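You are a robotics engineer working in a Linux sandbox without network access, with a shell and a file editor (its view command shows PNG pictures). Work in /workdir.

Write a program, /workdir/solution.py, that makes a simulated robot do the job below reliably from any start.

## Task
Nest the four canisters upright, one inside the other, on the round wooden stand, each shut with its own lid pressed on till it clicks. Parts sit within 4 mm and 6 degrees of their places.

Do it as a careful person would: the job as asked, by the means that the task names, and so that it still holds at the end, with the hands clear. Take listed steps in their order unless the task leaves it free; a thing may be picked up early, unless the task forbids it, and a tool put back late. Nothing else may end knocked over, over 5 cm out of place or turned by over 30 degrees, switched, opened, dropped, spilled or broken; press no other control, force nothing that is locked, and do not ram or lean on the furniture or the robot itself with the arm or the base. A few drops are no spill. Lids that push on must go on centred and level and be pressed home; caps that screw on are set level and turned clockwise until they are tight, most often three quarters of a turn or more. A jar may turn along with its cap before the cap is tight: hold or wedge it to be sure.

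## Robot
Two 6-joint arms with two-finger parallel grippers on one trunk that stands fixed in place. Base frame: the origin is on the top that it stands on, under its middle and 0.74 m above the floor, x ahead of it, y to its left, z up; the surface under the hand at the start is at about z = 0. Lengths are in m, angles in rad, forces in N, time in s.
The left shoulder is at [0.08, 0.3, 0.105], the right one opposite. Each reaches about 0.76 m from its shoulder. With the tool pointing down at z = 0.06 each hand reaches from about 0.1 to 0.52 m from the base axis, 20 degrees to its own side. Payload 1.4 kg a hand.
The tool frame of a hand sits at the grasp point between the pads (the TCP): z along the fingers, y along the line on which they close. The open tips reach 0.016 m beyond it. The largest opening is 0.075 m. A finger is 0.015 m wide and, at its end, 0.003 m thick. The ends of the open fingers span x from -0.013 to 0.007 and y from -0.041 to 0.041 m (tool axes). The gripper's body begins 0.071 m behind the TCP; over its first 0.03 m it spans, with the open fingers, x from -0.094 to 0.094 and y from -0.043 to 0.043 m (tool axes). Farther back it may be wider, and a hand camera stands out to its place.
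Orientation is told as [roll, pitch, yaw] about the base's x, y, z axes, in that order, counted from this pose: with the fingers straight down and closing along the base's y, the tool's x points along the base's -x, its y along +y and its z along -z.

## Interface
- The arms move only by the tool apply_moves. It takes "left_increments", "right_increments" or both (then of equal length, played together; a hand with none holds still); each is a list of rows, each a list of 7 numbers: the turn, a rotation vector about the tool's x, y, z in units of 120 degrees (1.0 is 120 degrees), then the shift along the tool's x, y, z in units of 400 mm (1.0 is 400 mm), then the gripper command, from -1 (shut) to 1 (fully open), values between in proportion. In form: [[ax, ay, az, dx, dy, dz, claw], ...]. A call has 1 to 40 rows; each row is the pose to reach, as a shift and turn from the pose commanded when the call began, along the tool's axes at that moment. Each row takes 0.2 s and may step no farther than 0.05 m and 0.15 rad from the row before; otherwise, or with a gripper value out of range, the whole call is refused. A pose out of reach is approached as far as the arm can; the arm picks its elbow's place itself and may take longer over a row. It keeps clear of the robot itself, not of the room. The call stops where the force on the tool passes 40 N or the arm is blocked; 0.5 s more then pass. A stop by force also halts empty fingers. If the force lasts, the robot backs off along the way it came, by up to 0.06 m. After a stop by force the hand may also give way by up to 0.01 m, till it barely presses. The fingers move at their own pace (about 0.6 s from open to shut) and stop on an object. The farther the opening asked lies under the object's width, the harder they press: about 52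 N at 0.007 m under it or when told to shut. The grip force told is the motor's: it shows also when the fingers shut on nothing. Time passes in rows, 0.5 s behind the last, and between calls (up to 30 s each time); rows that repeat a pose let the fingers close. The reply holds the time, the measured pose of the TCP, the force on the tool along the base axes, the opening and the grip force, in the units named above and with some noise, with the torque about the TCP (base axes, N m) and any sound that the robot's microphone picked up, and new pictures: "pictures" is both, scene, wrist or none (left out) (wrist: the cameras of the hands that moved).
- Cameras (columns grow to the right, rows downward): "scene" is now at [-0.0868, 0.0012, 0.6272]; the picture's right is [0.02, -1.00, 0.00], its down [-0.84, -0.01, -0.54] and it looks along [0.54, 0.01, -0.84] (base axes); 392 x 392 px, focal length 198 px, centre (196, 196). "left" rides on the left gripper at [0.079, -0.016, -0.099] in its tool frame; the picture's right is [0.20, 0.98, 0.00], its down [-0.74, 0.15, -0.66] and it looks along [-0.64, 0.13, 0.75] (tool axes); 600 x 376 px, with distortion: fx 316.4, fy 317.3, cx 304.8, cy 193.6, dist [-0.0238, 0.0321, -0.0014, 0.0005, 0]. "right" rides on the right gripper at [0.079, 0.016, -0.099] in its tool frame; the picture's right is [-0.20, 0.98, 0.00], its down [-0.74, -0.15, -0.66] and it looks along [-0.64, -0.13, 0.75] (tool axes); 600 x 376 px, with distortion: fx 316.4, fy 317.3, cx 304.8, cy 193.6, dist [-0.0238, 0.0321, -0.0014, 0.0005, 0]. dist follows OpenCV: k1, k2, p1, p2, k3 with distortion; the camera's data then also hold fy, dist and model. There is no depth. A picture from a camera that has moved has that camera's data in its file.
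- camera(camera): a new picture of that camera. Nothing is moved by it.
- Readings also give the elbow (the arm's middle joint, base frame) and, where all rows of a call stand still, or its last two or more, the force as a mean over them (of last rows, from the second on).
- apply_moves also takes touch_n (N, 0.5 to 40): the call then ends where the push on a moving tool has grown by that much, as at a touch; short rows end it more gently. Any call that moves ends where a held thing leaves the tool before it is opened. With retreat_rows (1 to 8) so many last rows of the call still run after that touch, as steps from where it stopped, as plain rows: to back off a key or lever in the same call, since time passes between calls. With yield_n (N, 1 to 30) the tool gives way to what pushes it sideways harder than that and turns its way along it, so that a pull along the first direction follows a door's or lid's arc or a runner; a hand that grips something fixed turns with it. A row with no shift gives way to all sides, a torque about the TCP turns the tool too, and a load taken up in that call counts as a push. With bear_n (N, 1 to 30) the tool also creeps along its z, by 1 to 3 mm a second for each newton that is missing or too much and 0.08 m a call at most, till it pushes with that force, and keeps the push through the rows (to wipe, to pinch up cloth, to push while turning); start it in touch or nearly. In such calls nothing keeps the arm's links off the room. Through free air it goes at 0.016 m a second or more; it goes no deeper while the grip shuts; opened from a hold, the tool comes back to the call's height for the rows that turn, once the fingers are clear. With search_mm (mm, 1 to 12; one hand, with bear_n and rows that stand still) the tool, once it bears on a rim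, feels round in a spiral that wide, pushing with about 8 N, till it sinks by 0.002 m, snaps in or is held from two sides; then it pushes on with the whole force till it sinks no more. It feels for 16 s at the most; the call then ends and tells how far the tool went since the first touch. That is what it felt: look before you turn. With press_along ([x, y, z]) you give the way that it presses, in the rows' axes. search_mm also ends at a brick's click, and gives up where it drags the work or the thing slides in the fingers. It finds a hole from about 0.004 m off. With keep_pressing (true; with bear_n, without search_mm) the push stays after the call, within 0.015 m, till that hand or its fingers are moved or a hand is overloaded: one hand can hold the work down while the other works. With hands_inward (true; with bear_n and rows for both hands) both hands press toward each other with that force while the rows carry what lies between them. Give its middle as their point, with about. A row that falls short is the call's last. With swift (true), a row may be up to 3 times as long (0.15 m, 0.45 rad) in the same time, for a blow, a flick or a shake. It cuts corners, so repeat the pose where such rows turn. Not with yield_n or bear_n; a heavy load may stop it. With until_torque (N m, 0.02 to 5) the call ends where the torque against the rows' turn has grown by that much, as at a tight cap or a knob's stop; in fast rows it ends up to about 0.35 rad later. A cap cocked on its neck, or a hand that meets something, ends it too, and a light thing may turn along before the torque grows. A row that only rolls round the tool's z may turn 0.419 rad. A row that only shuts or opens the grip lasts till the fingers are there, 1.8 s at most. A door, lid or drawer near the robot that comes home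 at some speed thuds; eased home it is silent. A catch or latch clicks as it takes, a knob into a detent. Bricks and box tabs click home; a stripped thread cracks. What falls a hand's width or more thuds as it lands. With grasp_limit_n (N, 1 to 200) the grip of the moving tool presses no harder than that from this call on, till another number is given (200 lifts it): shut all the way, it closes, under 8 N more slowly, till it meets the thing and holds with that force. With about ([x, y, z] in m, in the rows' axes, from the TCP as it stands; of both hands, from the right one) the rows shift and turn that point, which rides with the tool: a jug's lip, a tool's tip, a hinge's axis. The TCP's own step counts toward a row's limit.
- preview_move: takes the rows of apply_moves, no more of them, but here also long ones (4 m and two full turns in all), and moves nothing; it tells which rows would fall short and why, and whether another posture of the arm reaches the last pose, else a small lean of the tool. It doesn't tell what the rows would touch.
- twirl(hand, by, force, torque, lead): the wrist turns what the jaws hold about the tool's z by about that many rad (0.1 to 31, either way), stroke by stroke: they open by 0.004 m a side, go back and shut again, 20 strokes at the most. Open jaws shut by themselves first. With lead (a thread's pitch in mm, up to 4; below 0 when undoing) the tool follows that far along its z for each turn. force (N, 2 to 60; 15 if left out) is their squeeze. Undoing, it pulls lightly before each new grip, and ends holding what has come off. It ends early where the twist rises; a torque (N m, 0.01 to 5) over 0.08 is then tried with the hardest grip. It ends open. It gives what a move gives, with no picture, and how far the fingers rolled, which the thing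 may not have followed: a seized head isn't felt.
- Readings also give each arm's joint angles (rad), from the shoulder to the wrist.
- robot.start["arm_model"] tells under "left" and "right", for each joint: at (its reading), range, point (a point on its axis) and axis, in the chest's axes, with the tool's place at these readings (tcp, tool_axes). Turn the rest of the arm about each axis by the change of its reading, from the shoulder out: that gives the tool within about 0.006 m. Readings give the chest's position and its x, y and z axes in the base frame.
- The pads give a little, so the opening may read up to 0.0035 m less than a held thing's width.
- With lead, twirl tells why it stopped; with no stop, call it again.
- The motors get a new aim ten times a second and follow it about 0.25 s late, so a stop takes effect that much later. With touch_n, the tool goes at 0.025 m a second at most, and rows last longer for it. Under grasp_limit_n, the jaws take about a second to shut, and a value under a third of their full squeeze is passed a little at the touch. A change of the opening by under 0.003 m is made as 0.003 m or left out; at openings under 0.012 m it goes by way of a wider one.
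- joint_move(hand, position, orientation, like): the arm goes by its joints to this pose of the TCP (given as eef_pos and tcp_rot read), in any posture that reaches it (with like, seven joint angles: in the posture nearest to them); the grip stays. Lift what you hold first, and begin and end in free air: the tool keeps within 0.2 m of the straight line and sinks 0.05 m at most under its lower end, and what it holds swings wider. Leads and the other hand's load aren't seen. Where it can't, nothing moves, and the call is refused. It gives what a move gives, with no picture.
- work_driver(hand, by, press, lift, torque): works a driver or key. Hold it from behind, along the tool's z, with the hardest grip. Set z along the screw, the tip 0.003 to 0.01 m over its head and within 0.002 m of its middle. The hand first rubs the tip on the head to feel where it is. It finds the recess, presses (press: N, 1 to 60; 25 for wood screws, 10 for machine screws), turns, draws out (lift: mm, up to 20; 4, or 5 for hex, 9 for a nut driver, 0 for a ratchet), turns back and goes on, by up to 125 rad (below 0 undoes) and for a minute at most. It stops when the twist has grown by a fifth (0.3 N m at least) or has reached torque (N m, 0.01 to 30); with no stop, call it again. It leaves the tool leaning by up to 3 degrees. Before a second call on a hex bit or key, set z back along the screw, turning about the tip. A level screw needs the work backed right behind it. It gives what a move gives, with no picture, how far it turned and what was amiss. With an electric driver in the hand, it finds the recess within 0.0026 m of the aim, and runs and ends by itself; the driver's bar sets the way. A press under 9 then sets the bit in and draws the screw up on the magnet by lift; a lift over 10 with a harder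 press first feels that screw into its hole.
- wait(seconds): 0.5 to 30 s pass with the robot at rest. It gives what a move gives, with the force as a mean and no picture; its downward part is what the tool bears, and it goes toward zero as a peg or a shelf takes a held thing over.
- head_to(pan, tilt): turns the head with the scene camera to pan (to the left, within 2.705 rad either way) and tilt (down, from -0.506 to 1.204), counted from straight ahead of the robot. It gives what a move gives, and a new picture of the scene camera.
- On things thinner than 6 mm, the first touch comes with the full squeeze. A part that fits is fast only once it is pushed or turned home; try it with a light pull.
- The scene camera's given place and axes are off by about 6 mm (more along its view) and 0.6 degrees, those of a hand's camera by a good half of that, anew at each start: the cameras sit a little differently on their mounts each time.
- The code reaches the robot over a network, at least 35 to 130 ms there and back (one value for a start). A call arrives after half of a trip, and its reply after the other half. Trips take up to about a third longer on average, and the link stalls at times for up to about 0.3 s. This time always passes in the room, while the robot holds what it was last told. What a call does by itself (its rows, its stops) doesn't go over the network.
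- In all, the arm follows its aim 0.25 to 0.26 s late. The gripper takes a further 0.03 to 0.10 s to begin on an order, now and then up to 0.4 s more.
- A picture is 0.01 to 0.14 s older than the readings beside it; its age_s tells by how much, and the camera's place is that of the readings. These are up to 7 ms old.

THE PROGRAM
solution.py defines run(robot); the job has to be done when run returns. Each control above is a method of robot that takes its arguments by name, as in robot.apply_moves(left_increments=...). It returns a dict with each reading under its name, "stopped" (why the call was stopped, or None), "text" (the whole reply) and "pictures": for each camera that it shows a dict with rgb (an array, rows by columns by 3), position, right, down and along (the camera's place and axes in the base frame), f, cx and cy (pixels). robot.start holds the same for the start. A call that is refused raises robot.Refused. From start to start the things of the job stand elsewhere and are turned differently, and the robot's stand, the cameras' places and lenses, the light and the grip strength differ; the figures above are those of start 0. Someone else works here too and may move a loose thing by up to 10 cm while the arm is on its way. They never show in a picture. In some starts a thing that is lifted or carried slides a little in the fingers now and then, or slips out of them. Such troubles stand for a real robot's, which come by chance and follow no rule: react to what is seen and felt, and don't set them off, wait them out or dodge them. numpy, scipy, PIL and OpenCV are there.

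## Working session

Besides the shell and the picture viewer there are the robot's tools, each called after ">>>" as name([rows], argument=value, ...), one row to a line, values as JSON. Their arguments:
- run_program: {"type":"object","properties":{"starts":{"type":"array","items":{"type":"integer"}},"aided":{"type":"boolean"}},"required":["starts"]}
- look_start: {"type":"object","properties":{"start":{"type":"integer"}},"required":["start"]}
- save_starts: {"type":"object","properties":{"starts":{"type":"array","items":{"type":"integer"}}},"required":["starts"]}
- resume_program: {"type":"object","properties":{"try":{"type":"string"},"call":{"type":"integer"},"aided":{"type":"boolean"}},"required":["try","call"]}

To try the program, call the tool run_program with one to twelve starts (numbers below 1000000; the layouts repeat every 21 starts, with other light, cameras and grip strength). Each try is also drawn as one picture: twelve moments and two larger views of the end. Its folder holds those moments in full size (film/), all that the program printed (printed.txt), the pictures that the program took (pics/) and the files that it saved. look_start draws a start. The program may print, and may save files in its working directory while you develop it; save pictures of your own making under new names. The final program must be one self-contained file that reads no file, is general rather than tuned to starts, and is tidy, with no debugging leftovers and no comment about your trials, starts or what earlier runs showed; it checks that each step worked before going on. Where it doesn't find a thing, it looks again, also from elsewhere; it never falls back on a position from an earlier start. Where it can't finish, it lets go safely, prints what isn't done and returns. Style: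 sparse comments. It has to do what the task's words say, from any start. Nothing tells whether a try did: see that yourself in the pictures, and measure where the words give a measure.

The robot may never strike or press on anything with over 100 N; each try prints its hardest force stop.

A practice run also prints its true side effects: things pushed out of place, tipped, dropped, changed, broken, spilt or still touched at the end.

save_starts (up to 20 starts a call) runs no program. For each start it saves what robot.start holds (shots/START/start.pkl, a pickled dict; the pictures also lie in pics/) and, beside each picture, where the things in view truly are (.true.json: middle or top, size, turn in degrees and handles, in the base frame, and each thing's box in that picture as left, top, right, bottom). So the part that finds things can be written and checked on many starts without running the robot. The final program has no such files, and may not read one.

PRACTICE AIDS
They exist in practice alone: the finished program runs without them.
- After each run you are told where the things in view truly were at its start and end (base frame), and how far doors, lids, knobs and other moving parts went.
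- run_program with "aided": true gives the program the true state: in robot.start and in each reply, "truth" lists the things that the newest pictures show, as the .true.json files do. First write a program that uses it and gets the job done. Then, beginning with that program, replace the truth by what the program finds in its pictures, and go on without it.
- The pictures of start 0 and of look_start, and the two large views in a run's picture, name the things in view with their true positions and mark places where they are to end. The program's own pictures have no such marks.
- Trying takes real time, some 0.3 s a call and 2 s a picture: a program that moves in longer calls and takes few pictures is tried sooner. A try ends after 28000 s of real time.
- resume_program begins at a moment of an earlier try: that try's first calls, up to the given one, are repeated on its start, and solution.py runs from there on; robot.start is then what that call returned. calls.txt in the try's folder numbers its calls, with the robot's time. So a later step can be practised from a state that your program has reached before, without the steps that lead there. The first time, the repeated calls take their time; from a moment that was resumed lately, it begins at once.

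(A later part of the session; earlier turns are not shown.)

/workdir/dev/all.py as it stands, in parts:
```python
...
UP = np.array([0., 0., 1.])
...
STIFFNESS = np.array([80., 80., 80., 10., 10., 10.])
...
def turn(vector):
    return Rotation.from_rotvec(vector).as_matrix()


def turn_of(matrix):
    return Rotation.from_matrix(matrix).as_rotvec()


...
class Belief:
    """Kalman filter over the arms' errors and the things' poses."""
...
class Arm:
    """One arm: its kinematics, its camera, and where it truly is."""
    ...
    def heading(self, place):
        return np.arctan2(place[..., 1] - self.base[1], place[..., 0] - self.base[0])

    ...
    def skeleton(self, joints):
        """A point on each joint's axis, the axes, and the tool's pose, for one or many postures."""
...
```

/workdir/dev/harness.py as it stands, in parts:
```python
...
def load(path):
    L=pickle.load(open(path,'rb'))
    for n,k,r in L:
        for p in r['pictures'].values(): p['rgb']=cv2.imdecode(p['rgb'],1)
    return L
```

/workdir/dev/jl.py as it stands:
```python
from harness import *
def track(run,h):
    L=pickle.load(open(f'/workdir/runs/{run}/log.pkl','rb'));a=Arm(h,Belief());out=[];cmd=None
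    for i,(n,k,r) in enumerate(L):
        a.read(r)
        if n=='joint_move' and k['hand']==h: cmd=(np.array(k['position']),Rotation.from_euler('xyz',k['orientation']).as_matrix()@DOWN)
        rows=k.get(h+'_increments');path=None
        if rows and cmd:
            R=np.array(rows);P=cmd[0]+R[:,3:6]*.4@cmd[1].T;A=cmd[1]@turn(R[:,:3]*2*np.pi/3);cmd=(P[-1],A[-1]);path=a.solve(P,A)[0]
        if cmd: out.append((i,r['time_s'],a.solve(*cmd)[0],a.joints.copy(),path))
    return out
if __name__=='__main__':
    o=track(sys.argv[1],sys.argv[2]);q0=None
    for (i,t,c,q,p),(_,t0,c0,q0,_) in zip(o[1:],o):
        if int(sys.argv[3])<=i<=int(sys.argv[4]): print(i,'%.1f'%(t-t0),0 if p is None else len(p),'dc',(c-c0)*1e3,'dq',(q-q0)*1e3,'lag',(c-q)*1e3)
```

View /workdir/dev/m0.png

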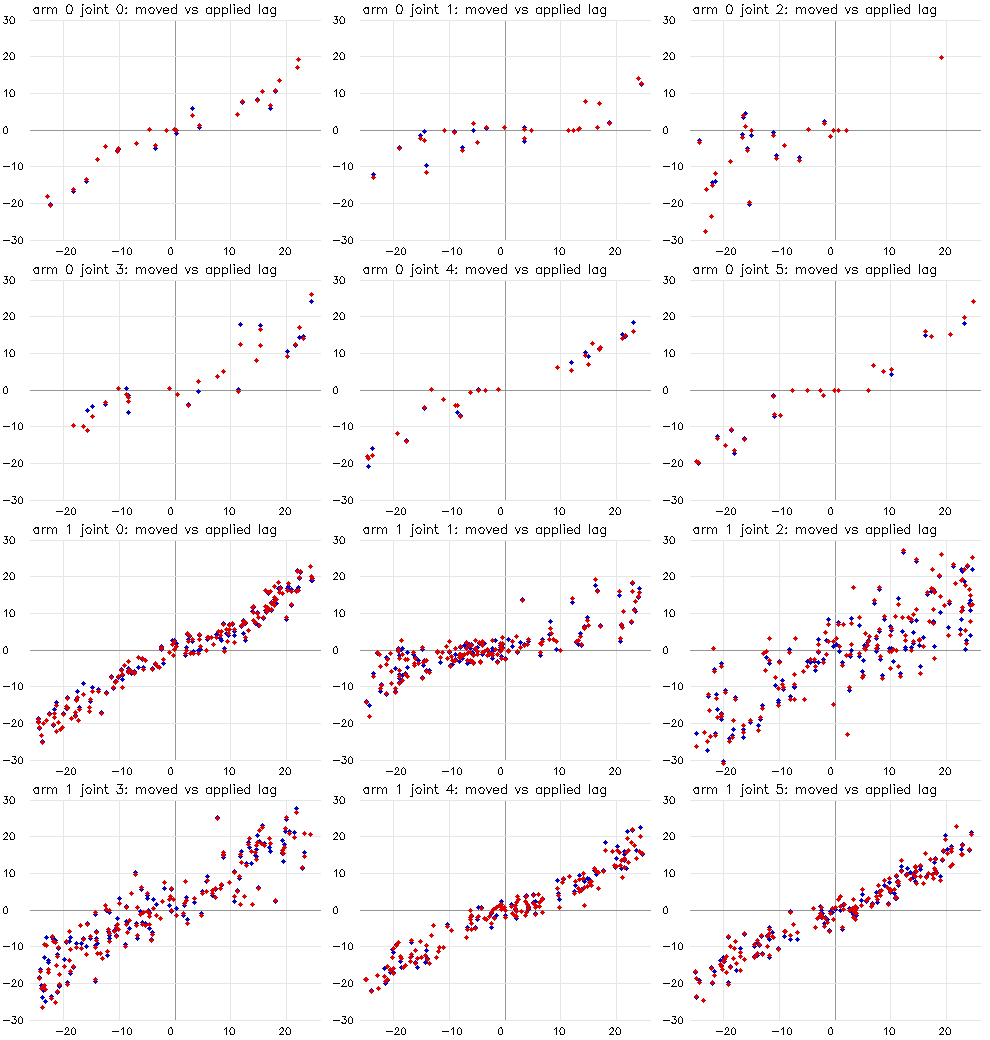

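```bash
cd /workdir/dev; cat > a2.py <<'EOF'
import pickle,numpy as np
np.set_printoptions(precision=1,suppress=True,linewidth=200,formatter={'float':lambda x:'%5.1f'%x})
D=pickle.load(open('/workdir/runs/011_start0/D.pkl','rb'))
L=pickle.load(open('/workdir/runs/011_start0/log.pkl','rb'))
for i,(j,q0,c0,c,q1,q2) in enumerate(D[:100]):
    if i>=20: print(j,'dc',(c[0]-c0[0])[:4]*1e3,'app',(c[0]-q0[0])[:4]*1e3,'m1',(q1[0]-q0[0])[:4]*1e3,'m2',(q2[0]-q1[0])[:4]*1e3,'lag',(c[0]-q2[0])[:4]*1e3,L[5+2*i+1][2]['left_contact_force'])
EOF
python a2.py
```

```text
0 dc [-17.7   0.4  -0.2   0.8] app [-22.8   0.0   0.0   0.0] m1 [-18.2  -0.1   1.3  -0.2] m2 [  0.0   0.0   0.0   0.0] lag [ -4.7   0.1  -1.3   0.2] [1.8, 0.7, 1.9]
0 dc [  7.7  -0.1   1.3  -0.2] app [  3.1   0.0   0.0   0.0] m1 [  5.8  -0.5   0.7  -0.2] m2 [ -1.8  -0.4   1.4  -1.0] lag [ -0.9   0.9  -2.2   1.3] [2.0, -0.5, 1.8]
0 dc [ 19.7  -0.9   2.2  -1.3] app [ 18.8   0.0   0.0   0.0] m1 [ 13.5   0.2   5.2  -0.4] m2 [  0.0   0.0   0.0   0.0] lag [  5.3  -0.2  -5.2   0.4] [2.2, 0.9, 1.1]
0 dc [ -0.9   0.2   5.2  -0.4] app [  4.4   0.0   0.0   0.0] m1 [  0.8   0.1   4.0  -2.0] m2 [  0.5   0.0  -0.0   0.0] lag [  3.1  -0.1  -4.0   2.0] [0.8, 0.2, 0.4]
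0 dc [ -2.8   0.1   4.0  -2.0] app [  0.3   0.0   0.0   0.0] m1 [ -0.9   1.7   4.3   0.0] m2 [  0.8   0.2  -0.7   0.5] lag [  0.4  -1.9  -3.6  -0.5] [1.0, 0.4, 0.7]
1 dc [ -0.4   5.3   3.6   0.5] app [  0.0   3.4   0.0   0.0] m1 [  0.5  -3.0  10.7  -6.6] m2 [ -0.3   0.8   2.5  -1.3] lag [ -0.3   5.7 -13.2   7.9] [0.0, 0.4, 0.5]
1 dc [  0.3  18.7  13.2  -7.9] app [  0.0  24.4   0.0   0.0] m1 [ -0.5  12.3   3.5  -0.9] m2 [ -0.0   0.5  -0.7   0.2] lag [  0.5  11.6  -2.8   0.6] [-1.1, 0.3, -0.3]
1 dc [ -0.5 -35.2   2.8  -0.6] app [  0.0 -23.6   0.0   0.0] m1 [  0.7 -12.1   1.9   3.2] m2 [ -1.1  -0.8  -0.8   0.7] lag [  0.4 -10.7  -1.0  -3.9] [2.5, -0.1, -0.4]
1 dc [ -0.4  29.4   1.0   3.9] app [  0.0  18.7   0.0   0.0] m1 [  0.6   2.0   6.3  -1.3] m2 [ -0.3  -0.2   0.7  -0.5] lag [ -0.3  16.9  -7.0   1.8] [-0.6, 0.2, 0.9]
1 dc [  0.3   7.1   7.0  -1.8] app [  0.0  24.0   0.0   0.0] m1 [ -0.0  13.9   3.7   1.4] m2 [  0.0   0.0   0.0   0.0] lag [  0.0  10.0  -3.7  -1.4] [-0.9, 0.0, -0.6]
1 dc [ -0.0 -24.5   3.7   1.4] app [  0.0 -14.4   0.0   0.0] m1 [  0.3  -0.5  -0.6   1.0] m2 [  0.0  -2.4   3.6  -3.2] lag [ -0.3 -11.5  -3.0   2.1] [0.4, -0.5, -1.2]
1 dc [  0.3   5.8   3.0  -2.1] app [  0.0  -5.7   0.0   0.0] m1 [  0.3  -0.2   1.9  -1.7] m2 [  0.0   1.9  -2.9   2.9] lag [ -0.3  -7.5   1.0  -1.2] [3.4, 0.0, 2.3]
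1 dc [  0.3  24.4  -1.0   1.2] app [  0.0  16.9   0.0   0.0] m1 [ -1.4   7.2   2.1   1.7] m2 [  0.8   0.0  -0.0   0.0] lag [  0.6   9.7  -2.1  -1.7] [-2.1, -0.1, -0.3]
1 dc [ -0.6  -5.0   2.1   1.7] app [  0.0   4.8   0.0   0.0] m1 [ -0.3  -0.2   0.7  -0.5] m2 [  0.0   0.0   0.0   0.0] lag [  0.3   5.0  -0.7   0.5] [-2.9, 0.0, -0.6]
1 dc [ -0.3 -14.0   0.7  -0.5] app [  0.0  -9.0   0.0   0.0] m1 [  0.8  -0.4  -0.5  -1.0] m2 [  0.0  -0.2   0.6  -0.5] lag [ -0.8  -8.4  -0.1   1.5] [2.0, 0.1, 1.7]
1 dc [  0.8  -5.7   0.1  -1.5] app [  0.0 -14.1   0.0   0.0] m1 [  0.7  -9.7  12.6  -9.9] m2 [ -0.4  -1.9   3.1  -2.3] lag [ -0.3  -2.6 -15.7  12.2] [3.5, 0.0, 1.9]
1 dc [  0.3 -12.5  15.7 -12.2] app [  0.0 -15.1   0.0   0.0] m1 [  0.8  -1.5  -0.6  -3.0] m2 [ -0.8  -0.8   0.8   0.0] lag [  0.0 -12.8  -0.2   2.9] [3.4, -0.3, 2.6]
1 dc [ -0.0   2.0   0.2  -2.9] app [  0.0 -10.8   0.0   0.0] m1 [ -0.3  -0.0   0.0  -0.0] m2 [  0.0   0.0   0.0   0.0] lag [  0.3 -10.8  -0.0   0.0] [1.8, -0.3, 0.7]
1 dc [ -0.3   6.0   0.0  -0.0] app [  0.0  -4.9   0.0   0.0] m1 [  0.8  -3.5  15.7  -8.2] m2 [ -0.6   0.1  -0.6   0.5] lag [ -0.3  -1.5 -15.1   7.7] [1.4, -0.4, 0.3]
1 dc [  0.3  -6.2  15.1  -7.7] app [  0.0  -7.7   0.0   0.0] m1 [ -1.8  -4.8  12.2  -5.4] m2 [  0.5  -0.7   1.9  -1.1] lag [  1.3  -2.1 -14.1   6.5] [3.5, -0.6, 2.0]
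1 dc [ -1.3  15.4  14.1  -6.5] app [  0.0  13.4   0.0   0.0] m1 [ -0.9   0.5  16.7  -7.2] m2 [  0.5   0.0  -0.0   0.0] lag [  0.4  12.9 -16.7   7.2] [1.0, -0.4, 0.5]
1 dc [ -0.4   3.7  16.7  -7.2] app [  0.0  16.6   0.0   0.0] m1 [ -0.5   0.7   8.7  -4.4] m2 [  0.0   0.0   0.0   0.0] lag [  0.5  15.9  -8.7   4.4] [0.4, -0.2, 1.2]
1 dc [ -0.5 -34.8   8.7  -4.4] app [  0.0 -18.9   0.0   0.0] m1 [  2.2  -4.8   1.2   0.6] m2 [  0.0  -0.1   0.6  -0.5] lag [ -2.2 -13.9  -1.8  -0.2] [3.8, 0.6, 1.3]
1 dc [  2.2  13.8   1.8   0.2] app [  0.0  -0.2   0.0   0.0] m1 [  0.3   0.6   1.6  -0.2] m2 [  0.0   0.0   0.0   0.0] lag [ -0.3  -0.8  -1.6   0.2] [-0.3, -0.2, -1.4]
1 dc [  0.3   4.2   1.6  -0.2] app [  0.0   3.4   0.0   0.0] m1 [ -0.8   0.7   1.0  -1.7] m2 [  0.0  -0.5   0.7  -0.2] lag [  0.8   3.1  -1.7   1.9] [1.5, 0.8, 0.8]
1 dc [ -0.8  10.0   1.7  -1.9] app [  0.0  13.2   0.0   0.0] m1 [  0.3   0.2   4.2  -3.4] m2 [ -0.8  -0.0   0.0  -0.0] lag [  0.6  13.0  -4.2   3.4] [-1.1, -0.8, 0.7]
1 dc [ -0.6  -0.6   4.2  -3.4] app [  0.0  12.4   0.0   0.0] m1 [  0.0   0.0   0.0   0.0] m2 [  0.0  -0.1   0.6  -0.5] lag [  0.0  12.5  -0.6   0.5] [-0.1, 0.3, 0.4]
1 dc [  0.0 -15.7   0.6  -0.5] app [  0.0  -3.2   0.0   0.0] m1 [ -0.2   0.5  -4.0   5.5] m2 [  0.3   0.1  -0.6   0.5] lag [ -0.0  -3.9   4.6  -6.0] [-4.3, 0.2, -2.1]
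1 dc [  0.0  18.3  -4.6   6.0] app [  0.0  14.4   0.0   0.0] m1 [ -0.0   7.8   1.4  -2.3] m2 [ -0.5  -0.0   0.0  -0.0] lag [  0.6   6.6  -1.4   2.3] [-1.7, 0.5, -0.4]
1 dc [ -0.6   4.8   1.4  -2.3] app [  0.0  11.3   0.0   0.0] m1 [  1.8  -0.1   0.5  -0.4] m2 [  0.3  -0.1   0.6  -0.5] lag [ -2.1  11.5  -1.1   0.9] [1.3, 0.5, 0.6]
2 dc [  2.1 -11.5 -22.1  -0.9] app [  0.0   0.0 -23.2   0.0] m1 [  0.7   3.3 -27.6   7.4] m2 [ -0.3  -0.0   0.0  -0.0] lag [ -0.5  -3.2   4.4  -7.4] [-1.3, 1.2, -0.8]
2 dc [  0.5   3.2 -19.8   7.4] app [  0.0   0.0 -15.4   0.0] m1 [  0.2   0.5 -20.4   5.9] m2 [  0.0  -0.1   0.6  -0.5] lag [ -0.2  -0.4   4.4  -5.4] [-0.4, 0.6, -2.0]
2 dc [  0.2   0.4 -14.9   5.4] app [  0.0   0.0 -10.5   0.0] m1 [  0.7   0.2  -7.1   0.8] m2 [  0.0   0.2  -0.6   0.5] lag [ -0.7  -0.4  -2.8  -1.3] [-1.5, 0.9, -2.5]
2 dc [  0.7   0.4  -3.7   1.3] app [  0.0   0.0  -6.5   0.0] m1 [ -0.8   0.8  -7.6   3.8] m2 [ -0.3   0.1  -0.6   0.5] lag [  1.1  -0.9   1.8  -4.3] [-2.9, 0.2, -1.3]
2 dc [ -1.1   0.9 -24.8   4.3] app [  0.0   0.0 -23.0   0.0] m1 [  0.8  -1.5 -16.3  -0.2] m2 [  0.0   0.0   0.0   0.0] lag [ -0.8   1.5  -6.6   0.2] [-2.6, 0.4, -2.2]
2 dc [  0.8  -1.5   6.3  -0.2] app [  0.0   0.0  -0.4   0.0] m1 [  0.3   0.0  -0.0   0.0] m2 [  0.0   0.0   0.0   0.0] lag [ -0.3  -0.0  -0.3  -0.0] [-0.1, -0.4, -0.1]
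2 dc [  0.3   0.0  -8.8   0.0] app [  0.0   0.0  -9.1   0.0] m1 [ -0.3   0.3  -4.1   2.8] m2 [  0.0   0.0   0.0   0.0] lag [  0.3  -0.3  -5.0  -2.8] [-1.2, 0.6, -1.2]
2 dc [ -0.3   0.3   3.1   2.8] app [  0.0   0.0  -1.9   0.0] m1 [  0.5  -1.4   2.3   0.1] m2 [  0.0   0.2  -0.7   0.5] lag [ -0.5   1.2  -3.5  -0.6] [-1.2, 0.3, -1.7]
2 dc [  0.5  -1.2 -18.5   0.6] app [  0.0   0.0 -22.1   0.0] m1 [  0.4   2.7 -23.7   6.0] m2 [  0.3   0.0  -0.0   0.0] lag [ -0.7  -2.7   1.6  -6.0] [-0.8, 0.0, -1.4]
2 dc [  0.7   2.7  -2.4   6.0] app [  0.0   0.0  -0.8   0.0] m1 [  0.3   1.0  -1.6   2.6] m2 [  0.0   0.0   0.0   0.0] lag [ -0.3  -1.0   0.8  -2.6] [-1.8, 0.4, -2.3]
2 dc [  0.3   1.0 -19.6   2.6] app [  0.0   0.0 -18.8   0.0] m1 [ -1.0  -2.2  -8.5  -3.2] m2 [  0.0   0.0   0.0   0.0] lag [  1.0   2.2 -10.3   3.2] [-1.5, 0.5, -1.2]
2 dc [ -1.0  -2.2   5.6  -3.2] app [  0.0   0.0  -4.7   0.0] m1 [ -1.3  -0.0   0.1  -0.0] m2 [  0.5   0.0  -0.0   0.0] lag [  0.8   0.0  -4.7   0.0] [-1.0, -0.1, -1.4]
2 dc [ -0.8  -0.0 -16.8  -0.0] app [  0.0   0.0 -21.5   0.0] m1 [ -1.4   0.1 -14.0   0.9] m2 [  1.6  -0.8   2.1  -1.2] lag [ -0.2   0.8  -9.6   0.3] [0.7, 0.0, -1.0]
2 dc [  0.2  -0.8  11.7  -0.3] app [  0.0   0.0   2.1   0.0] m1 [ -0.8   1.8  -0.0  -1.8] m2 [  0.3   0.0  -0.0   0.0] lag [  0.6  -1.8   2.2   1.8] [0.4, 0.0, 1.4]
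2 dc [ -0.6   1.8  16.9  -1.8] app [  0.0   0.0  19.1   0.0] m1 [ -0.2  -2.1  19.8  -3.7] m2 [ -0.3  -0.0   0.0  -0.0] lag [  0.4   2.1  -0.7   3.7] [2.2, 0.5, 2.3]
2 dc [ -0.4  -2.1   1.4  -3.7] app [  0.0   0.0   0.7   0.0] m1 [  0.0   0.0   0.0   0.0] m2 [  0.0   0.0   0.0   0.0] lag [  0.0   0.0   0.7   0.0] [1.8, -0.3, 2.5]
2 dc [  0.0   0.0 -11.7   0.0] app [  0.0   0.0 -11.0   0.0] m1 [  0.3   0.5  -0.7   0.2] m2 [  0.0   0.2  -0.7   0.5] lag [ -0.3  -0.7  -9.6  -0.7] [-1.6, -0.3, -2.6]
2 dc [  0.3   0.7  -6.1   0.7] app [  0.0   0.0 -15.7   0.0] m1 [ -0.1   0.3  -4.9  -5.4] m2 [  0.2   0.2  -0.7   0.5] lag [ -0.1  -0.5 -10.1   4.9] [-0.6, -0.6, 0.7]
2 dc [  0.1   0.5  30.6  -4.9] app [  0.0   0.0  20.5   0.0] m1 [  1.7  -3.5  41.7 -12.1] m2 [ -1.0   1.2  -0.3   1.0] lag [ -0.6   2.3 -20.9  11.1] [4.6, 0.3, 1.8]
2 dc [  0.6  -2.3   4.5 -11.1] app [  0.0   0.0 -16.4   0.0] m1 [ -0.5  -2.6   3.4  -6.8] m2 [  0.0  -0.2   0.7  -0.5] lag [  0.5   2.8 -20.5   7.3] [2.2, -0.5, 1.8]
2 dc [ -0.5  -2.8   4.4  -7.3] app [  0.0   0.0 -16.0   0.0] m1 [ -0.5  -3.0   4.6  -8.6] m2 [  0.3   2.4  -3.7   3.2] lag [  0.2   0.6 -16.9   5.3] [3.5, 0.6, 1.5]
2 dc [ -0.2  -0.6   1.9  -5.3] app [  0.0   0.0 -15.0   0.0] m1 [  0.4   1.0  -1.4   0.4] m2 [  0.0  -1.0   1.2  -1.1] lag [ -0.4   0.1 -14.8   0.7] [-1.2, -0.5, -1.6]
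2 dc [  0.4  -0.1  -9.4  -0.7] app [  0.0   0.0 -24.3   0.0] m1 [ -1.3  -2.2  -2.7 -10.0] m2 [  0.8   0.2  -0.7   0.5] lag [  0.5   2.0 -20.8   9.5] [0.0, 0.6, 0.1]
2 dc [ -0.5  -2.0  -1.1  -9.5] app [  0.0   0.0 -21.9   0.0] m1 [ -0.8   1.8 -14.4   2.6] m2 [  0.3   0.5  -0.7   0.2] lag [  0.6  -2.2  -6.9  -2.8] [-1.4, -0.2, -1.2]
2 dc [ -0.6   2.2  -9.7   2.8] app [  0.0   0.0 -16.6   0.0] m1 [  0.8  -0.8  -1.4  -1.9] m2 [ -0.3   0.2  -0.7   0.5] lag [ -0.5   0.6 -14.5   1.4] [-2.1, -0.4, -2.4]
3 dc [  0.5  -0.6  14.5  -0.9] app [  0.0   0.0   0.0   0.5] m1 [ -0.1   0.9   2.3  -1.2] m2 [  0.0   0.0   0.0   0.0] lag [  0.1  -0.9  -2.3   1.7] [1.5, 0.5, 1.0]
3 dc [ -0.1   0.9   2.3  20.0] app [  0.0   0.0   0.0  21.7] m1 [  2.7  -1.0   9.9  12.1] m2 [ -1.3   0.1  -0.6   0.5] lag [ -1.4   0.9  -9.3   9.1] [0.9, -0.5, -0.1]
3 dc [  1.4  -0.9   9.3   2.2] app [  0.0   0.0   0.0  11.4] m1 [  0.4  -3.3  14.2   0.2] m2 [  0.0  -0.2   0.6  -0.5] lag [ -0.4   3.5 -14.8  11.7] [1.6, -0.2, 1.7]
3 dc [  0.4  -3.5  14.8  -9.3] app [  0.0   0.0   0.0   2.4] m1 [  0.3  -2.0  13.9  -3.8] m2 [  0.0  -0.2   0.6  -0.5] lag [ -0.3   2.2 -14.5   6.7] [3.2, 0.9, 1.9]
3 dc [  0.3  -2.2  14.5  -2.4] app [  0.0   0.0   0.0   4.3] m1 [ -1.4   0.2   7.1  -0.3] m2 [  0.8   2.2  -2.9   2.7] lag [  0.7  -2.4  -4.2   1.9] [1.7, 0.6, 0.6]
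3 dc [ -0.7   2.4   4.2   6.8] app [  0.0   0.0   0.0   8.6] m1 [  0.2   0.8   3.2   5.0] m2 [  0.0   0.0   0.0   0.0] lag [ -0.2  -0.8  -3.2   3.7] [-0.3, 0.2, -1.4]
3 dc [  0.2   0.8   3.2  20.9] app [  0.0   0.0   0.0  24.5] m1 [ -1.6  -2.7   2.5  24.2] m2 [  1.1   1.6  -1.5   1.9] lag [  0.5   1.1  -1.0  -1.5] [-0.4, 1.4, -0.3]
3 dc [ -0.5  -1.1   1.0  16.8] app [  0.0   0.0   0.0  15.2] m1 [ -0.8   1.6  -5.2  17.6] m2 [  0.8  -0.8   1.9  -1.2] lag [  0.0  -0.8   3.3  -1.2] [0.6, -0.4, 1.2]
3 dc [ -0.0   0.8  -3.3  24.2] app [  0.0   0.0   0.0  23.0] m1 [ -1.4  -1.2   5.6  14.6] m2 [  1.9  -0.1   0.6  -0.5] lag [ -0.4   1.3  -6.2   8.9] [1.6, -1.0, 0.5]
3 dc [  0.4  -1.3   6.2  13.4] app [  0.0   0.0   0.0  22.2] m1 [  0.2   0.1   6.5  14.3] m2 [ -0.3  -0.8   1.2   2.6] lag [  0.1   0.7  -7.7   5.3] [-1.2, 0.1, -1.1]
3 dc [ -0.1  -0.7   7.7   2.4] app [  0.0   0.0   0.0   7.7] m1 [ -0.2   0.7  -0.4   3.8] m2 [  0.0  -0.5   0.7  -0.2] lag [  0.2  -0.2  -0.2   4.1] [1.4, 0.2, 0.8]
3 dc [ -0.2   0.2   0.2 -12.4] app [  0.0   0.0   0.0  -8.3] m1 [  0.7   1.6  -3.2  -1.4] m2 [ -0.6  -0.2   0.7  -0.5] lag [ -0.0  -1.4   2.5  -6.4] [-0.6, 0.2, -0.7]
3 dc [  0.0   1.4  -2.5  -2.3] app [  0.0   0.0   0.0  -8.7] m1 [  1.4   0.8  -3.3   0.5] m2 [ -0.1  -1.5   1.3  -1.8] lag [ -1.3   0.7   2.0  -7.4] [-3.5, 1.4, -1.7]
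3 dc [  1.3  -0.7  -2.0   6.3] app [  0.0   0.0   0.0  -1.0] m1 [  0.5   0.2  -0.6   0.5] m2 [  0.0   0.0   0.0   0.0] lag [ -0.5  -0.2   0.6  -1.5] [-0.8, 0.1, -1.4]
3 dc [  0.5   0.2  -0.6 -16.7] app [  0.0   0.0   0.0 -18.2] m1 [  0.1  -0.6   1.1  -9.6] m2 [  0.0   0.0   0.0   0.0] lag [ -0.1   0.6  -1.1  -8.6] [-0.6, 0.4, -0.7]
3 dc [  0.1  -0.6   1.1  24.0] app [  0.0   0.0   0.0  15.4] m1 [  0.2  -0.1  -0.9  12.1] m2 [  0.0   0.0   0.0   0.0] lag [ -0.2   0.1   0.9   3.4] [1.4, -0.3, 1.2]
3 dc [  0.2  -0.1  -0.9 -19.7] app [  0.0   0.0   0.0 -16.4] m1 [ -0.4  -0.1  -0.8 -10.1] m2 [  0.3   0.0  -0.0   0.0] lag [  0.1   0.1   0.9  -6.3] [0.2, 0.2, -0.2]
3 dc [ -0.1  -0.1  -0.9  20.8] app [  0.0   0.0   0.0  14.5] m1 [ -1.0   2.3  -2.3   8.1] m2 [  0.3   0.0  -0.0   0.0] lag [  0.7  -2.3   2.3   6.5] [0.9, 0.0, 0.2]
3 dc [ -0.7   2.3  -2.3   5.2] app [  0.0   0.0   0.0  11.7] m1 [ -0.4   3.7  -7.5  17.8] m2 [  0.8  -3.6   5.1  -5.5] lag [ -0.4  -0.1   2.4  -0.6] [0.5, -0.1, 0.7]
3 dc [  0.4   0.1  -2.4 -15.0] app [  0.0   0.0   0.0 -15.7] m1 [ -0.8   2.0  -3.5  -5.6] m2 [  0.9  -0.2   0.6  -5.4] lag [ -0.1  -1.8   2.8  -4.7] [0.6, -0.6, 1.5]
3 dc [  0.1   1.8  -2.8  24.9] app [  0.0   0.0   0.0  20.2] m1 [  0.4   0.3  -0.7  10.4] m2 [ -1.3  -0.8   2.0  -1.2] lag [  1.0   0.5  -1.3  11.0] [0.7, 0.5, 1.7]
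3 dc [ -1.0  -0.5   1.3 -23.4] app [  0.0   0.0   0.0 -12.4] m1 [  0.0   2.3  -3.4  -3.9] m2 [  0.0   0.1  -0.6   0.5] lag [ -0.0  -2.5   4.0  -9.0] [-1.8, 0.9, -0.7]
3 dc [  0.0   2.5  -4.0   0.6] app [  0.0   0.0   0.0  -8.4] m1 [ -0.7  -1.0   0.1  -6.1] m2 [  0.4   2.3  -3.3   3.0] lag [  0.2  -1.3   3.2  -5.3] [1.0, 0.1, 0.2]
3 dc [ -0.2   1.3  -3.2  -9.4] app [  0.0   0.0   0.0 -14.7] m1 [ -1.2  -1.3   1.9  -4.5] m2 [  0.9  -0.5   1.2  -2.6] lag [  0.3   1.9  -3.0  -7.6] [-2.6, 0.0, -2.4]
3 dc [ -0.3  -1.9   3.0  -2.6] app [  0.0   0.0   0.0 -10.2] m1 [  0.0   0.1  -0.6   0.5] m2 [  0.0   0.0   0.0   0.0] lag [  0.0  -0.1   0.6 -10.6] [-2.8, 0.3, -1.8]
```

```bash
cd /workdir/dev; cat > a3.py <<'EOF'
from harness import *
from jl import track
np.set_printoptions(precision=1,suppress=True,linewidth=220,formatter={'float':lambda x:'%5.1f'%x})
run,h=sys.argv[1:3]
L=pickle.load(open(f'/workdir/runs/{run}/log.pkl','rb'));a=Arm(h,Belief())
o=track(run,h)
def act(i,q):
    r=L[i][2];pts,ax,(p,_)=a.skeleton(q)
    return -(np.cross(ax,p-pts)@r[h+'_contact_force']+ax@r[h+'_torque'])/STIFFNESS
prev=None
for (i,t,c,q,p) in o:
    if int(sys.argv[3])<=i<=int(sys.argv[4]) and i%2==0:
        al=(act(i,q)+act(i-1,q))/2;hid=q+al-c
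        P,A=a.skeleton(c)[2];P2,A2=a.skeleton(c+hid)[2]
        d=(P2-P);hd=a.heading(P);d=turn(-hd*UP)@d
        dc=turn(-hd*UP)@(P-prev[0]) if prev else 0*d;dr=turn_of(A@prev[1].T) if prev else 0*d;prev=P,A
        print(i,'q %.2f %.2f %.2f'%tuple(q[1:4]),'lag',(c-q)[:4]*1e3,'act',al[:4]*1e3,'hid',hid[:4]*1e3,'cart',d[[0,2]]*1e3,'%5.1f'%(turn_of(A2@A.T)[1]*1e3),'dc',dc[[0,2]]*1e3,'%5.1f'%(dr[1]*1e3))
EOF
python a3.py 011_start0 left 56 170
```

```text
56 q 0.40 1.05 1.43 lag [ -0.3   5.7 -13.2   7.9] act [  2.6   5.4  11.6  69.8] hid [  2.9  -0.2  24.8  61.9] cart [-19.0  -6.5]  86.5 dc [ -0.0  -0.0]  -0.0
58 q 0.41 1.05 1.43 lag [  0.5  11.6  -2.8   0.6] act [  0.0  -1.4  -6.7 -50.8] hid [ -0.5 -13.0  -3.9 -51.4] cart [ 12.1   6.9] -68.3 dc [  1.4  -9.9]  24.0
60 q 0.40 1.06 1.43 lag [  0.4 -10.7  -1.0  -3.9] act [ -0.1   1.0  11.6  97.4] hid [ -0.6  11.7  12.6 101.3] cart [-25.7  -7.6] 125.6 dc [ -3.3  11.9] -33.0
62 q 0.40 1.06 1.43 lag [ -0.3  16.9  -7.0   1.8] act [ -1.0   7.7   5.8   5.0] hid [ -0.7  -9.2  12.8   3.2] cart [ -3.6   0.0]   6.7 dc [  1.4 -10.8]  34.3
64 q 0.42 1.07 1.43 lag [  0.0  10.0  -3.7  -1.4] act [  0.2   0.1  -0.5  -6.1] hid [  0.2 -10.0   3.2  -4.7] cart [ -0.1   2.8] -11.5 dc [ -0.1  -4.3]  12.3
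66 q 0.41 1.07 1.43 lag [ -0.3 -11.5  -3.0   2.1] act [ -2.2  -4.3  -2.2   8.6] hid [ -1.9   7.3   0.8   6.5] cart [ -1.1  -2.9]  14.5 dc [ -2.9   7.8] -19.4
68 q 0.42 1.07 1.43 lag [ -0.3  -7.5   1.0  -1.2] act [  0.5   4.7  11.9  77.0] hid [  0.7  12.2  11.0  78.2] cart [-19.9  -6.9] 101.4 dc [  0.5  -2.8]   6.7
70 q 0.42 1.07 1.43 lag [  0.6   9.7  -2.1  -1.7] act [ -2.0   1.4  -1.3 -21.2] hid [ -2.6  -8.4   0.8 -19.5] cart [  4.0   3.0] -27.2 dc [  1.7  -8.5]  24.7
72 q 0.42 1.07 1.43 lag [  0.3   5.0  -0.7   0.5] act [ -0.4  -0.9  -8.7 -71.4] hid [ -0.7  -5.8  -8.0 -71.9] cart [ 18.4   5.4] -85.8 dc [ -1.1   1.2]  -1.2
74 q 0.42 1.07 1.43 lag [ -0.8  -8.4  -0.1   1.5] act [  1.4   4.1   8.3  47.7] hid [  2.2  12.5   8.4  46.1] cart [-11.7  -6.5]  67.1 dc [ -1.1   4.8] -13.8
76 q 0.41 1.09 1.42 lag [ -0.3  -2.6 -15.7  12.2] act [ -0.4   5.9  17.7 120.7] hid [ -0.1   8.5  33.4 108.5] cart [-31.4 -10.0] 150.4 dc [ -0.1   2.0]  -7.1
78 q 0.41 1.09 1.42 lag [  0.0 -12.8  -0.2   2.9] act [ -1.2   8.4  19.3 118.9] hid [ -1.2  21.2  19.5 116.0] cart [-30.0 -11.2] 156.7 dc [ -0.6   0.6]  -9.0
80 q 0.41 1.09 1.42 lag [  0.3 -10.8  -0.0   0.0] act [  0.3   0.5   4.7  40.2] hid [  0.0  11.4   4.7  40.2] cart [ -9.7  -5.5]  56.4 dc [  0.8  -0.7]  -0.8
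82 q 0.41 1.10 1.41 lag [ -0.3  -1.5 -15.1   7.7] act [ -0.5  -3.6  -2.7  -2.5] hid [ -0.2  -2.1  12.4 -10.2] cart [  0.3  -2.3]   0.1 dc [  0.5  -2.1]   6.0
84 q 0.40 1.12 1.40 lag [  1.3  -2.1 -14.1   6.5] act [ -0.8   6.5  18.5 121.0] hid [ -2.0   8.6  32.6 114.5] cart [-32.9  -9.8] 155.6 dc [ -1.1  -1.5]   1.2
86 q 0.40 1.13 1.40 lag [  0.4  12.9 -16.7   7.2] act [ -1.3   4.1   6.1  29.0] hid [ -1.7  -8.8  22.8  21.8] cart [ -9.9  -2.6]  35.9 dc [  0.3  -9.0]  23.0
88 q 0.40 1.14 1.39 lag [  0.5  15.9  -8.7   4.4] act [  1.0   2.3   3.1  12.8] hid [  0.5 -13.6  11.8   8.4] cart [ -5.0   1.8]   6.6 dc [ -1.0  -5.4]  13.3
90 q 0.40 1.14 1.39 lag [ -2.2 -13.9  -1.8  -0.2] act [  1.8   1.8  12.8 100.1] hid [  4.0  15.7  14.6 100.2] cart [-26.0  -8.3] 130.6 dc [ -2.8  10.1] -30.5
92 q 0.40 1.14 1.39 lag [ -0.3  -0.8  -1.6   0.2] act [  0.9  -1.6  -1.5  -2.1] hid [  1.2  -0.8   0.1  -2.2] cart [  0.5   0.3]  -2.9 dc [  0.6  -5.3]  15.7
94 q 0.40 1.15 1.39 lag [  0.8   3.1  -1.7   1.9] act [  1.1   2.0   8.1  56.2] hid [  0.3  -1.1   9.7  54.2] cart [-15.1  -1.9]  62.9 dc [  0.0  -1.9]   5.6
96 q 0.40 1.15 1.39 lag [  0.6  13.0  -4.2   3.4] act [ -1.7  -0.8  -6.6 -53.7] hid [ -2.3 -13.8  -2.4 -57.1] cart [ 13.5   6.3] -73.4 dc [  0.8  -3.9]   9.7
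98 q 0.40 1.15 1.39 lag [ -0.0  12.5  -0.6   0.5] act [  1.0   0.3   0.7   3.3] hid [  1.0 -12.2   1.3   2.9] cart [ -1.7   4.0]  -7.9 dc [  0.0  -0.8]   0.2
100 q 0.40 1.15 1.39 lag [ -0.0  -3.9   4.6  -6.0] act [  0.1  -4.8 -14.9 -101.3] hid [  0.1  -0.9 -19.5 -95.2] cart [ 26.5   7.5] -115.6 dc [ -1.0   5.4] -15.6
102 q 0.41 1.15 1.39 lag [  0.6   6.6  -1.4   2.3] act [  0.9  -1.8  -7.8 -56.8] hid [  0.3  -8.4  -6.4 -59.1] cart [ 15.0   5.3] -73.7 dc [  0.5  -5.3]  19.7
104 q 0.41 1.15 1.39 lag [ -2.1  11.5  -1.1   0.9] act [  0.8   2.7   2.7   5.8] hid [  2.8  -8.9   3.8   4.9] cart [ -2.4   2.2]  -0.1 dc [  0.6  -2.0]   3.9
106 q 0.41 1.12 1.40 lag [ -0.5  -3.2   4.4  -7.4] act [  2.3  -0.8  -1.1  -6.0] hid [  2.8   2.5  -5.5   1.4] cart [  0.8   0.5]  -1.4 dc [  3.4   9.6] -34.6
108 q 0.41 1.10 1.40 lag [ -0.2  -0.4   4.4  -5.4] act [  4.5  -3.6  -0.7  15.4] hid [  4.7  -3.2  -5.1  20.8] cart [ -4.5   2.2]  12.9 dc [  1.8   3.8]  -9.2
110 q 0.41 1.09 1.40 lag [ -0.7  -0.4  -2.8  -1.3] act [  5.0 -10.7 -12.6 -46.9] hid [  5.7 -10.3  -9.9 -45.6] cart [ 11.8   7.4] -65.3 dc [  1.2   3.6]  -9.1
112 q 0.41 1.09 1.41 lag [  1.1  -0.9   1.8  -4.3] act [  1.7  -5.4 -13.0 -82.8] hid [  0.6  -4.4 -14.8 -78.5] cart [ 21.1   7.7] -97.7 dc [  0.3   0.8]  -2.0
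114 q 0.41 1.07 1.41 lag [ -0.8   1.5  -6.6   0.2] act [  2.9  -6.7 -12.6 -74.5] hid [  3.7  -8.2  -6.0 -74.8] cart [ 18.3   6.9] -88.7 dc [  3.1   5.9] -19.5
116 q 0.41 1.07 1.41 lag [ -0.3  -0.0  -0.3  -0.0] act [ -3.2  -1.7  -2.0  -7.2] hid [ -3.0  -1.7  -1.7  -7.2] cart [  1.9   1.2] -10.7 dc [ -1.1  -1.1]   4.6
118 q 0.41 1.07 1.41 lag [  0.3  -0.3  -5.0  -2.8] act [  2.1  -3.8  -6.8 -38.4] hid [  1.8  -3.5  -1.8 -35.6] cart [  8.6   2.7] -40.8 dc [  1.4   2.3]  -8.8
120 q 0.41 1.07 1.41 lag [ -0.5   1.2  -3.5  -0.6] act [  0.3  -6.3  -9.8 -49.0] hid [  0.8  -7.5  -6.2 -48.4] cart [ 12.1   5.7] -62.2 dc [ -1.2  -1.0]   6.2
122 q 0.41 1.04 1.42 lag [ -0.7  -2.7   1.6  -6.0] act [  2.6  -2.7  -2.3  -6.3] hid [  3.3   0.0  -3.9  -0.3] cart [  0.7   1.0]  -4.1 dc [  2.7   5.2] -19.2
124 q 0.41 1.04 1.42 lag [ -0.3  -1.0   0.8  -2.6] act [  0.1  -6.7  -9.8 -46.7] hid [  0.4  -5.7 -10.6 -44.1] cart [ 11.8   6.2] -60.4 dc [ -0.8  -0.5]   6.3
126 q 0.41 1.03 1.41 lag [  1.0   2.2 -10.3   3.2] act [  1.6  -5.7  -7.8 -37.9] hid [  0.5  -7.9   2.6 -41.1] cart [  8.8   3.6] -46.3 dc [  2.4   4.7] -16.0
128 q 0.41 1.03 1.41 lag [  0.8   0.0  -4.7   0.0] act [  3.0  -3.1  -4.0 -19.7] hid [  2.2  -3.1   0.7 -19.7] cart [  4.4   1.5] -21.9 dc [ -0.3  -0.6]   0.1
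130 q 0.41 1.02 1.41 lag [ -0.2   0.8  -9.6   0.3] act [  1.0  -5.5   0.0  31.7] hid [  1.2  -6.3   9.6  31.4] cart [ -9.6  -1.0]  34.7 dc [  2.5   4.4] -16.8
132 q 0.41 1.02 1.41 lag [  0.6  -1.8   2.2   1.8] act [  0.4   1.8   3.7  24.0] hid [ -0.2   3.6   1.6  22.3] cart [ -5.3  -2.2]  27.4 dc [ -1.7  -2.8]  10.6
134 q 0.41 1.04 1.41 lag [  0.4   2.1  -0.7   3.7] act [  2.7   6.3  10.7  60.0] hid [  2.2   4.2  11.4  56.3] cart [-15.2  -5.2]  72.1 dc [ -2.0  -5.0]  17.0
136 q 0.41 1.04 1.41 lag [  0.0  -0.0   0.7   0.0] act [ -1.5   5.9  10.2  57.0] hid [ -1.5   5.9   9.5  57.0] cart [-14.9  -5.4]  72.3 dc [  0.5   0.5]  -4.4
138 q 0.41 1.04 1.41 lag [ -0.3  -0.7  -9.6  -0.7] act [ -0.7 -10.9 -14.2 -66.2] hid [ -0.5 -10.2  -4.6 -65.5] cart [ 15.5   7.5] -80.4 dc [  1.8   3.1] -11.7
140 q 0.41 1.03 1.40 lag [ -0.1  -0.5 -10.1   4.9] act [ -1.2   2.4   0.8  -5.8] hid [ -1.1   3.0  10.9 -10.7] cart [  1.2  -3.7]   3.1 dc [  0.8   1.3]  -4.7
142 q 0.41 1.08 1.39 lag [ -0.6   2.3 -20.9  11.1] act [  2.1   4.9  19.0 138.9] hid [  2.7   2.6  39.9 127.8] cart [-37.5 -10.7] 170.3 dc [ -3.4  -8.1]  26.1
144 q 0.40 1.08 1.39 lag [  0.5   2.8 -20.5   7.3] act [ -0.7   3.5  10.8  75.0] hid [ -1.3   0.7  31.2  67.7] cart [-21.5  -8.9]  99.6 dc [  1.8  -0.1]  -8.9
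146 q 0.40 1.08 1.38 lag [  0.2   0.6 -16.9   5.3] act [  0.2   3.5  13.3  97.4] hid [  0.0   2.9  30.2  92.1] cart [-27.1  -9.5] 125.2 dc [  0.8   0.0]  -5.7
148 q 0.40 1.08 1.38 lag [ -0.4   0.1 -14.8   0.7] act [ -0.9  -7.7 -11.9 -60.3] hid [ -0.5  -7.7   2.9 -61.0] cart [ 13.6   4.2] -65.9 dc [  0.9  -0.1]  -4.0
150 q 0.40 1.08 1.37 lag [  0.5   2.0 -20.8   9.5] act [  0.2  -2.2  -3.9 -21.6] hid [ -0.3  -4.3  16.9 -31.1] cart [  4.5  -2.0] -18.4 dc [  1.6   2.6] -10.2
152 q 0.40 1.06 1.37 lag [  0.6  -2.2  -6.9  -2.8] act [  2.0  -3.1  -2.5  -4.6] hid [  1.4  -0.9   4.3  -1.8] cart [ -0.3  -0.8]   1.7 dc [  2.3   1.4] -12.7
154 q 0.40 1.06 1.37 lag [ -0.5   0.6 -14.5   1.4] act [  0.6  -7.3 -10.9 -55.9] hid [  1.1  -7.9   3.7 -57.3] cart [ 12.5   4.3] -61.5 dc [  1.0   1.7]  -4.6
156 q 0.40 1.06 1.37 lag [  0.1  -0.9  -2.3   1.7] act [  2.0   2.6   6.1  39.3] hid [  1.9   3.5   8.4  37.6] cart [-10.2  -4.4]  49.6 dc [ -2.1  -3.7]  13.1
158 q 0.40 1.07 1.38 lag [ -1.4   0.9  -9.3   9.1] act [  0.1  -3.3  -4.3 -18.8] hid [  1.5  -4.2   5.0 -27.9] cart [  5.6   1.0] -27.0 dc [ -5.1  -1.5]  23.1
160 q 0.40 1.09 1.38 lag [ -0.4   3.5 -14.8  11.7] act [  0.7   5.2  11.2  70.8] hid [  1.1   1.7  26.1  59.2] cart [-18.6  -7.8]  87.0 dc [ -2.1  -2.2]  10.7
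162 q 0.40 1.10 1.38 lag [ -0.3   2.2 -14.5   6.7] act [  2.1   4.5  11.9  78.4] hid [  2.4   2.3  26.3  71.7] cart [-21.7  -8.0] 100.5 dc [ -0.4  -2.4]   2.0
164 q 0.40 1.10 1.38 lag [  0.7  -2.4  -4.2   1.9] act [  1.8  -0.8   3.1  31.6] hid [  1.1   1.6   7.3  29.7] cart [ -8.3  -2.9]  38.7 dc [ -2.0  -2.9]   9.9
166 q 0.40 1.11 1.39 lag [ -0.2  -0.8  -3.2   3.7] act [ -1.1  -2.2  -0.1  14.2] hid [ -0.9  -1.4   3.1  10.6] cart [ -3.2  -0.4]  12.2 dc [ -2.2  -2.1]  13.4
168 q 0.40 1.11 1.41 lag [  0.5   1.1  -1.0  -1.5] act [  2.5   1.2   3.6  22.5] hid [  1.9   0.2   4.6  24.0] cart [ -6.6  -1.3]  29.0 dc [ -5.6  -1.4]  24.9
170 q 0.40 1.11 1.43 lag [  0.0  -0.8   3.3  -1.2] act [  0.1   7.3  11.8  59.4] hid [  0.0   8.2   8.5  60.6] cart [-15.7  -4.6]  77.3 dc [ -4.3  -0.0]  16.7
```

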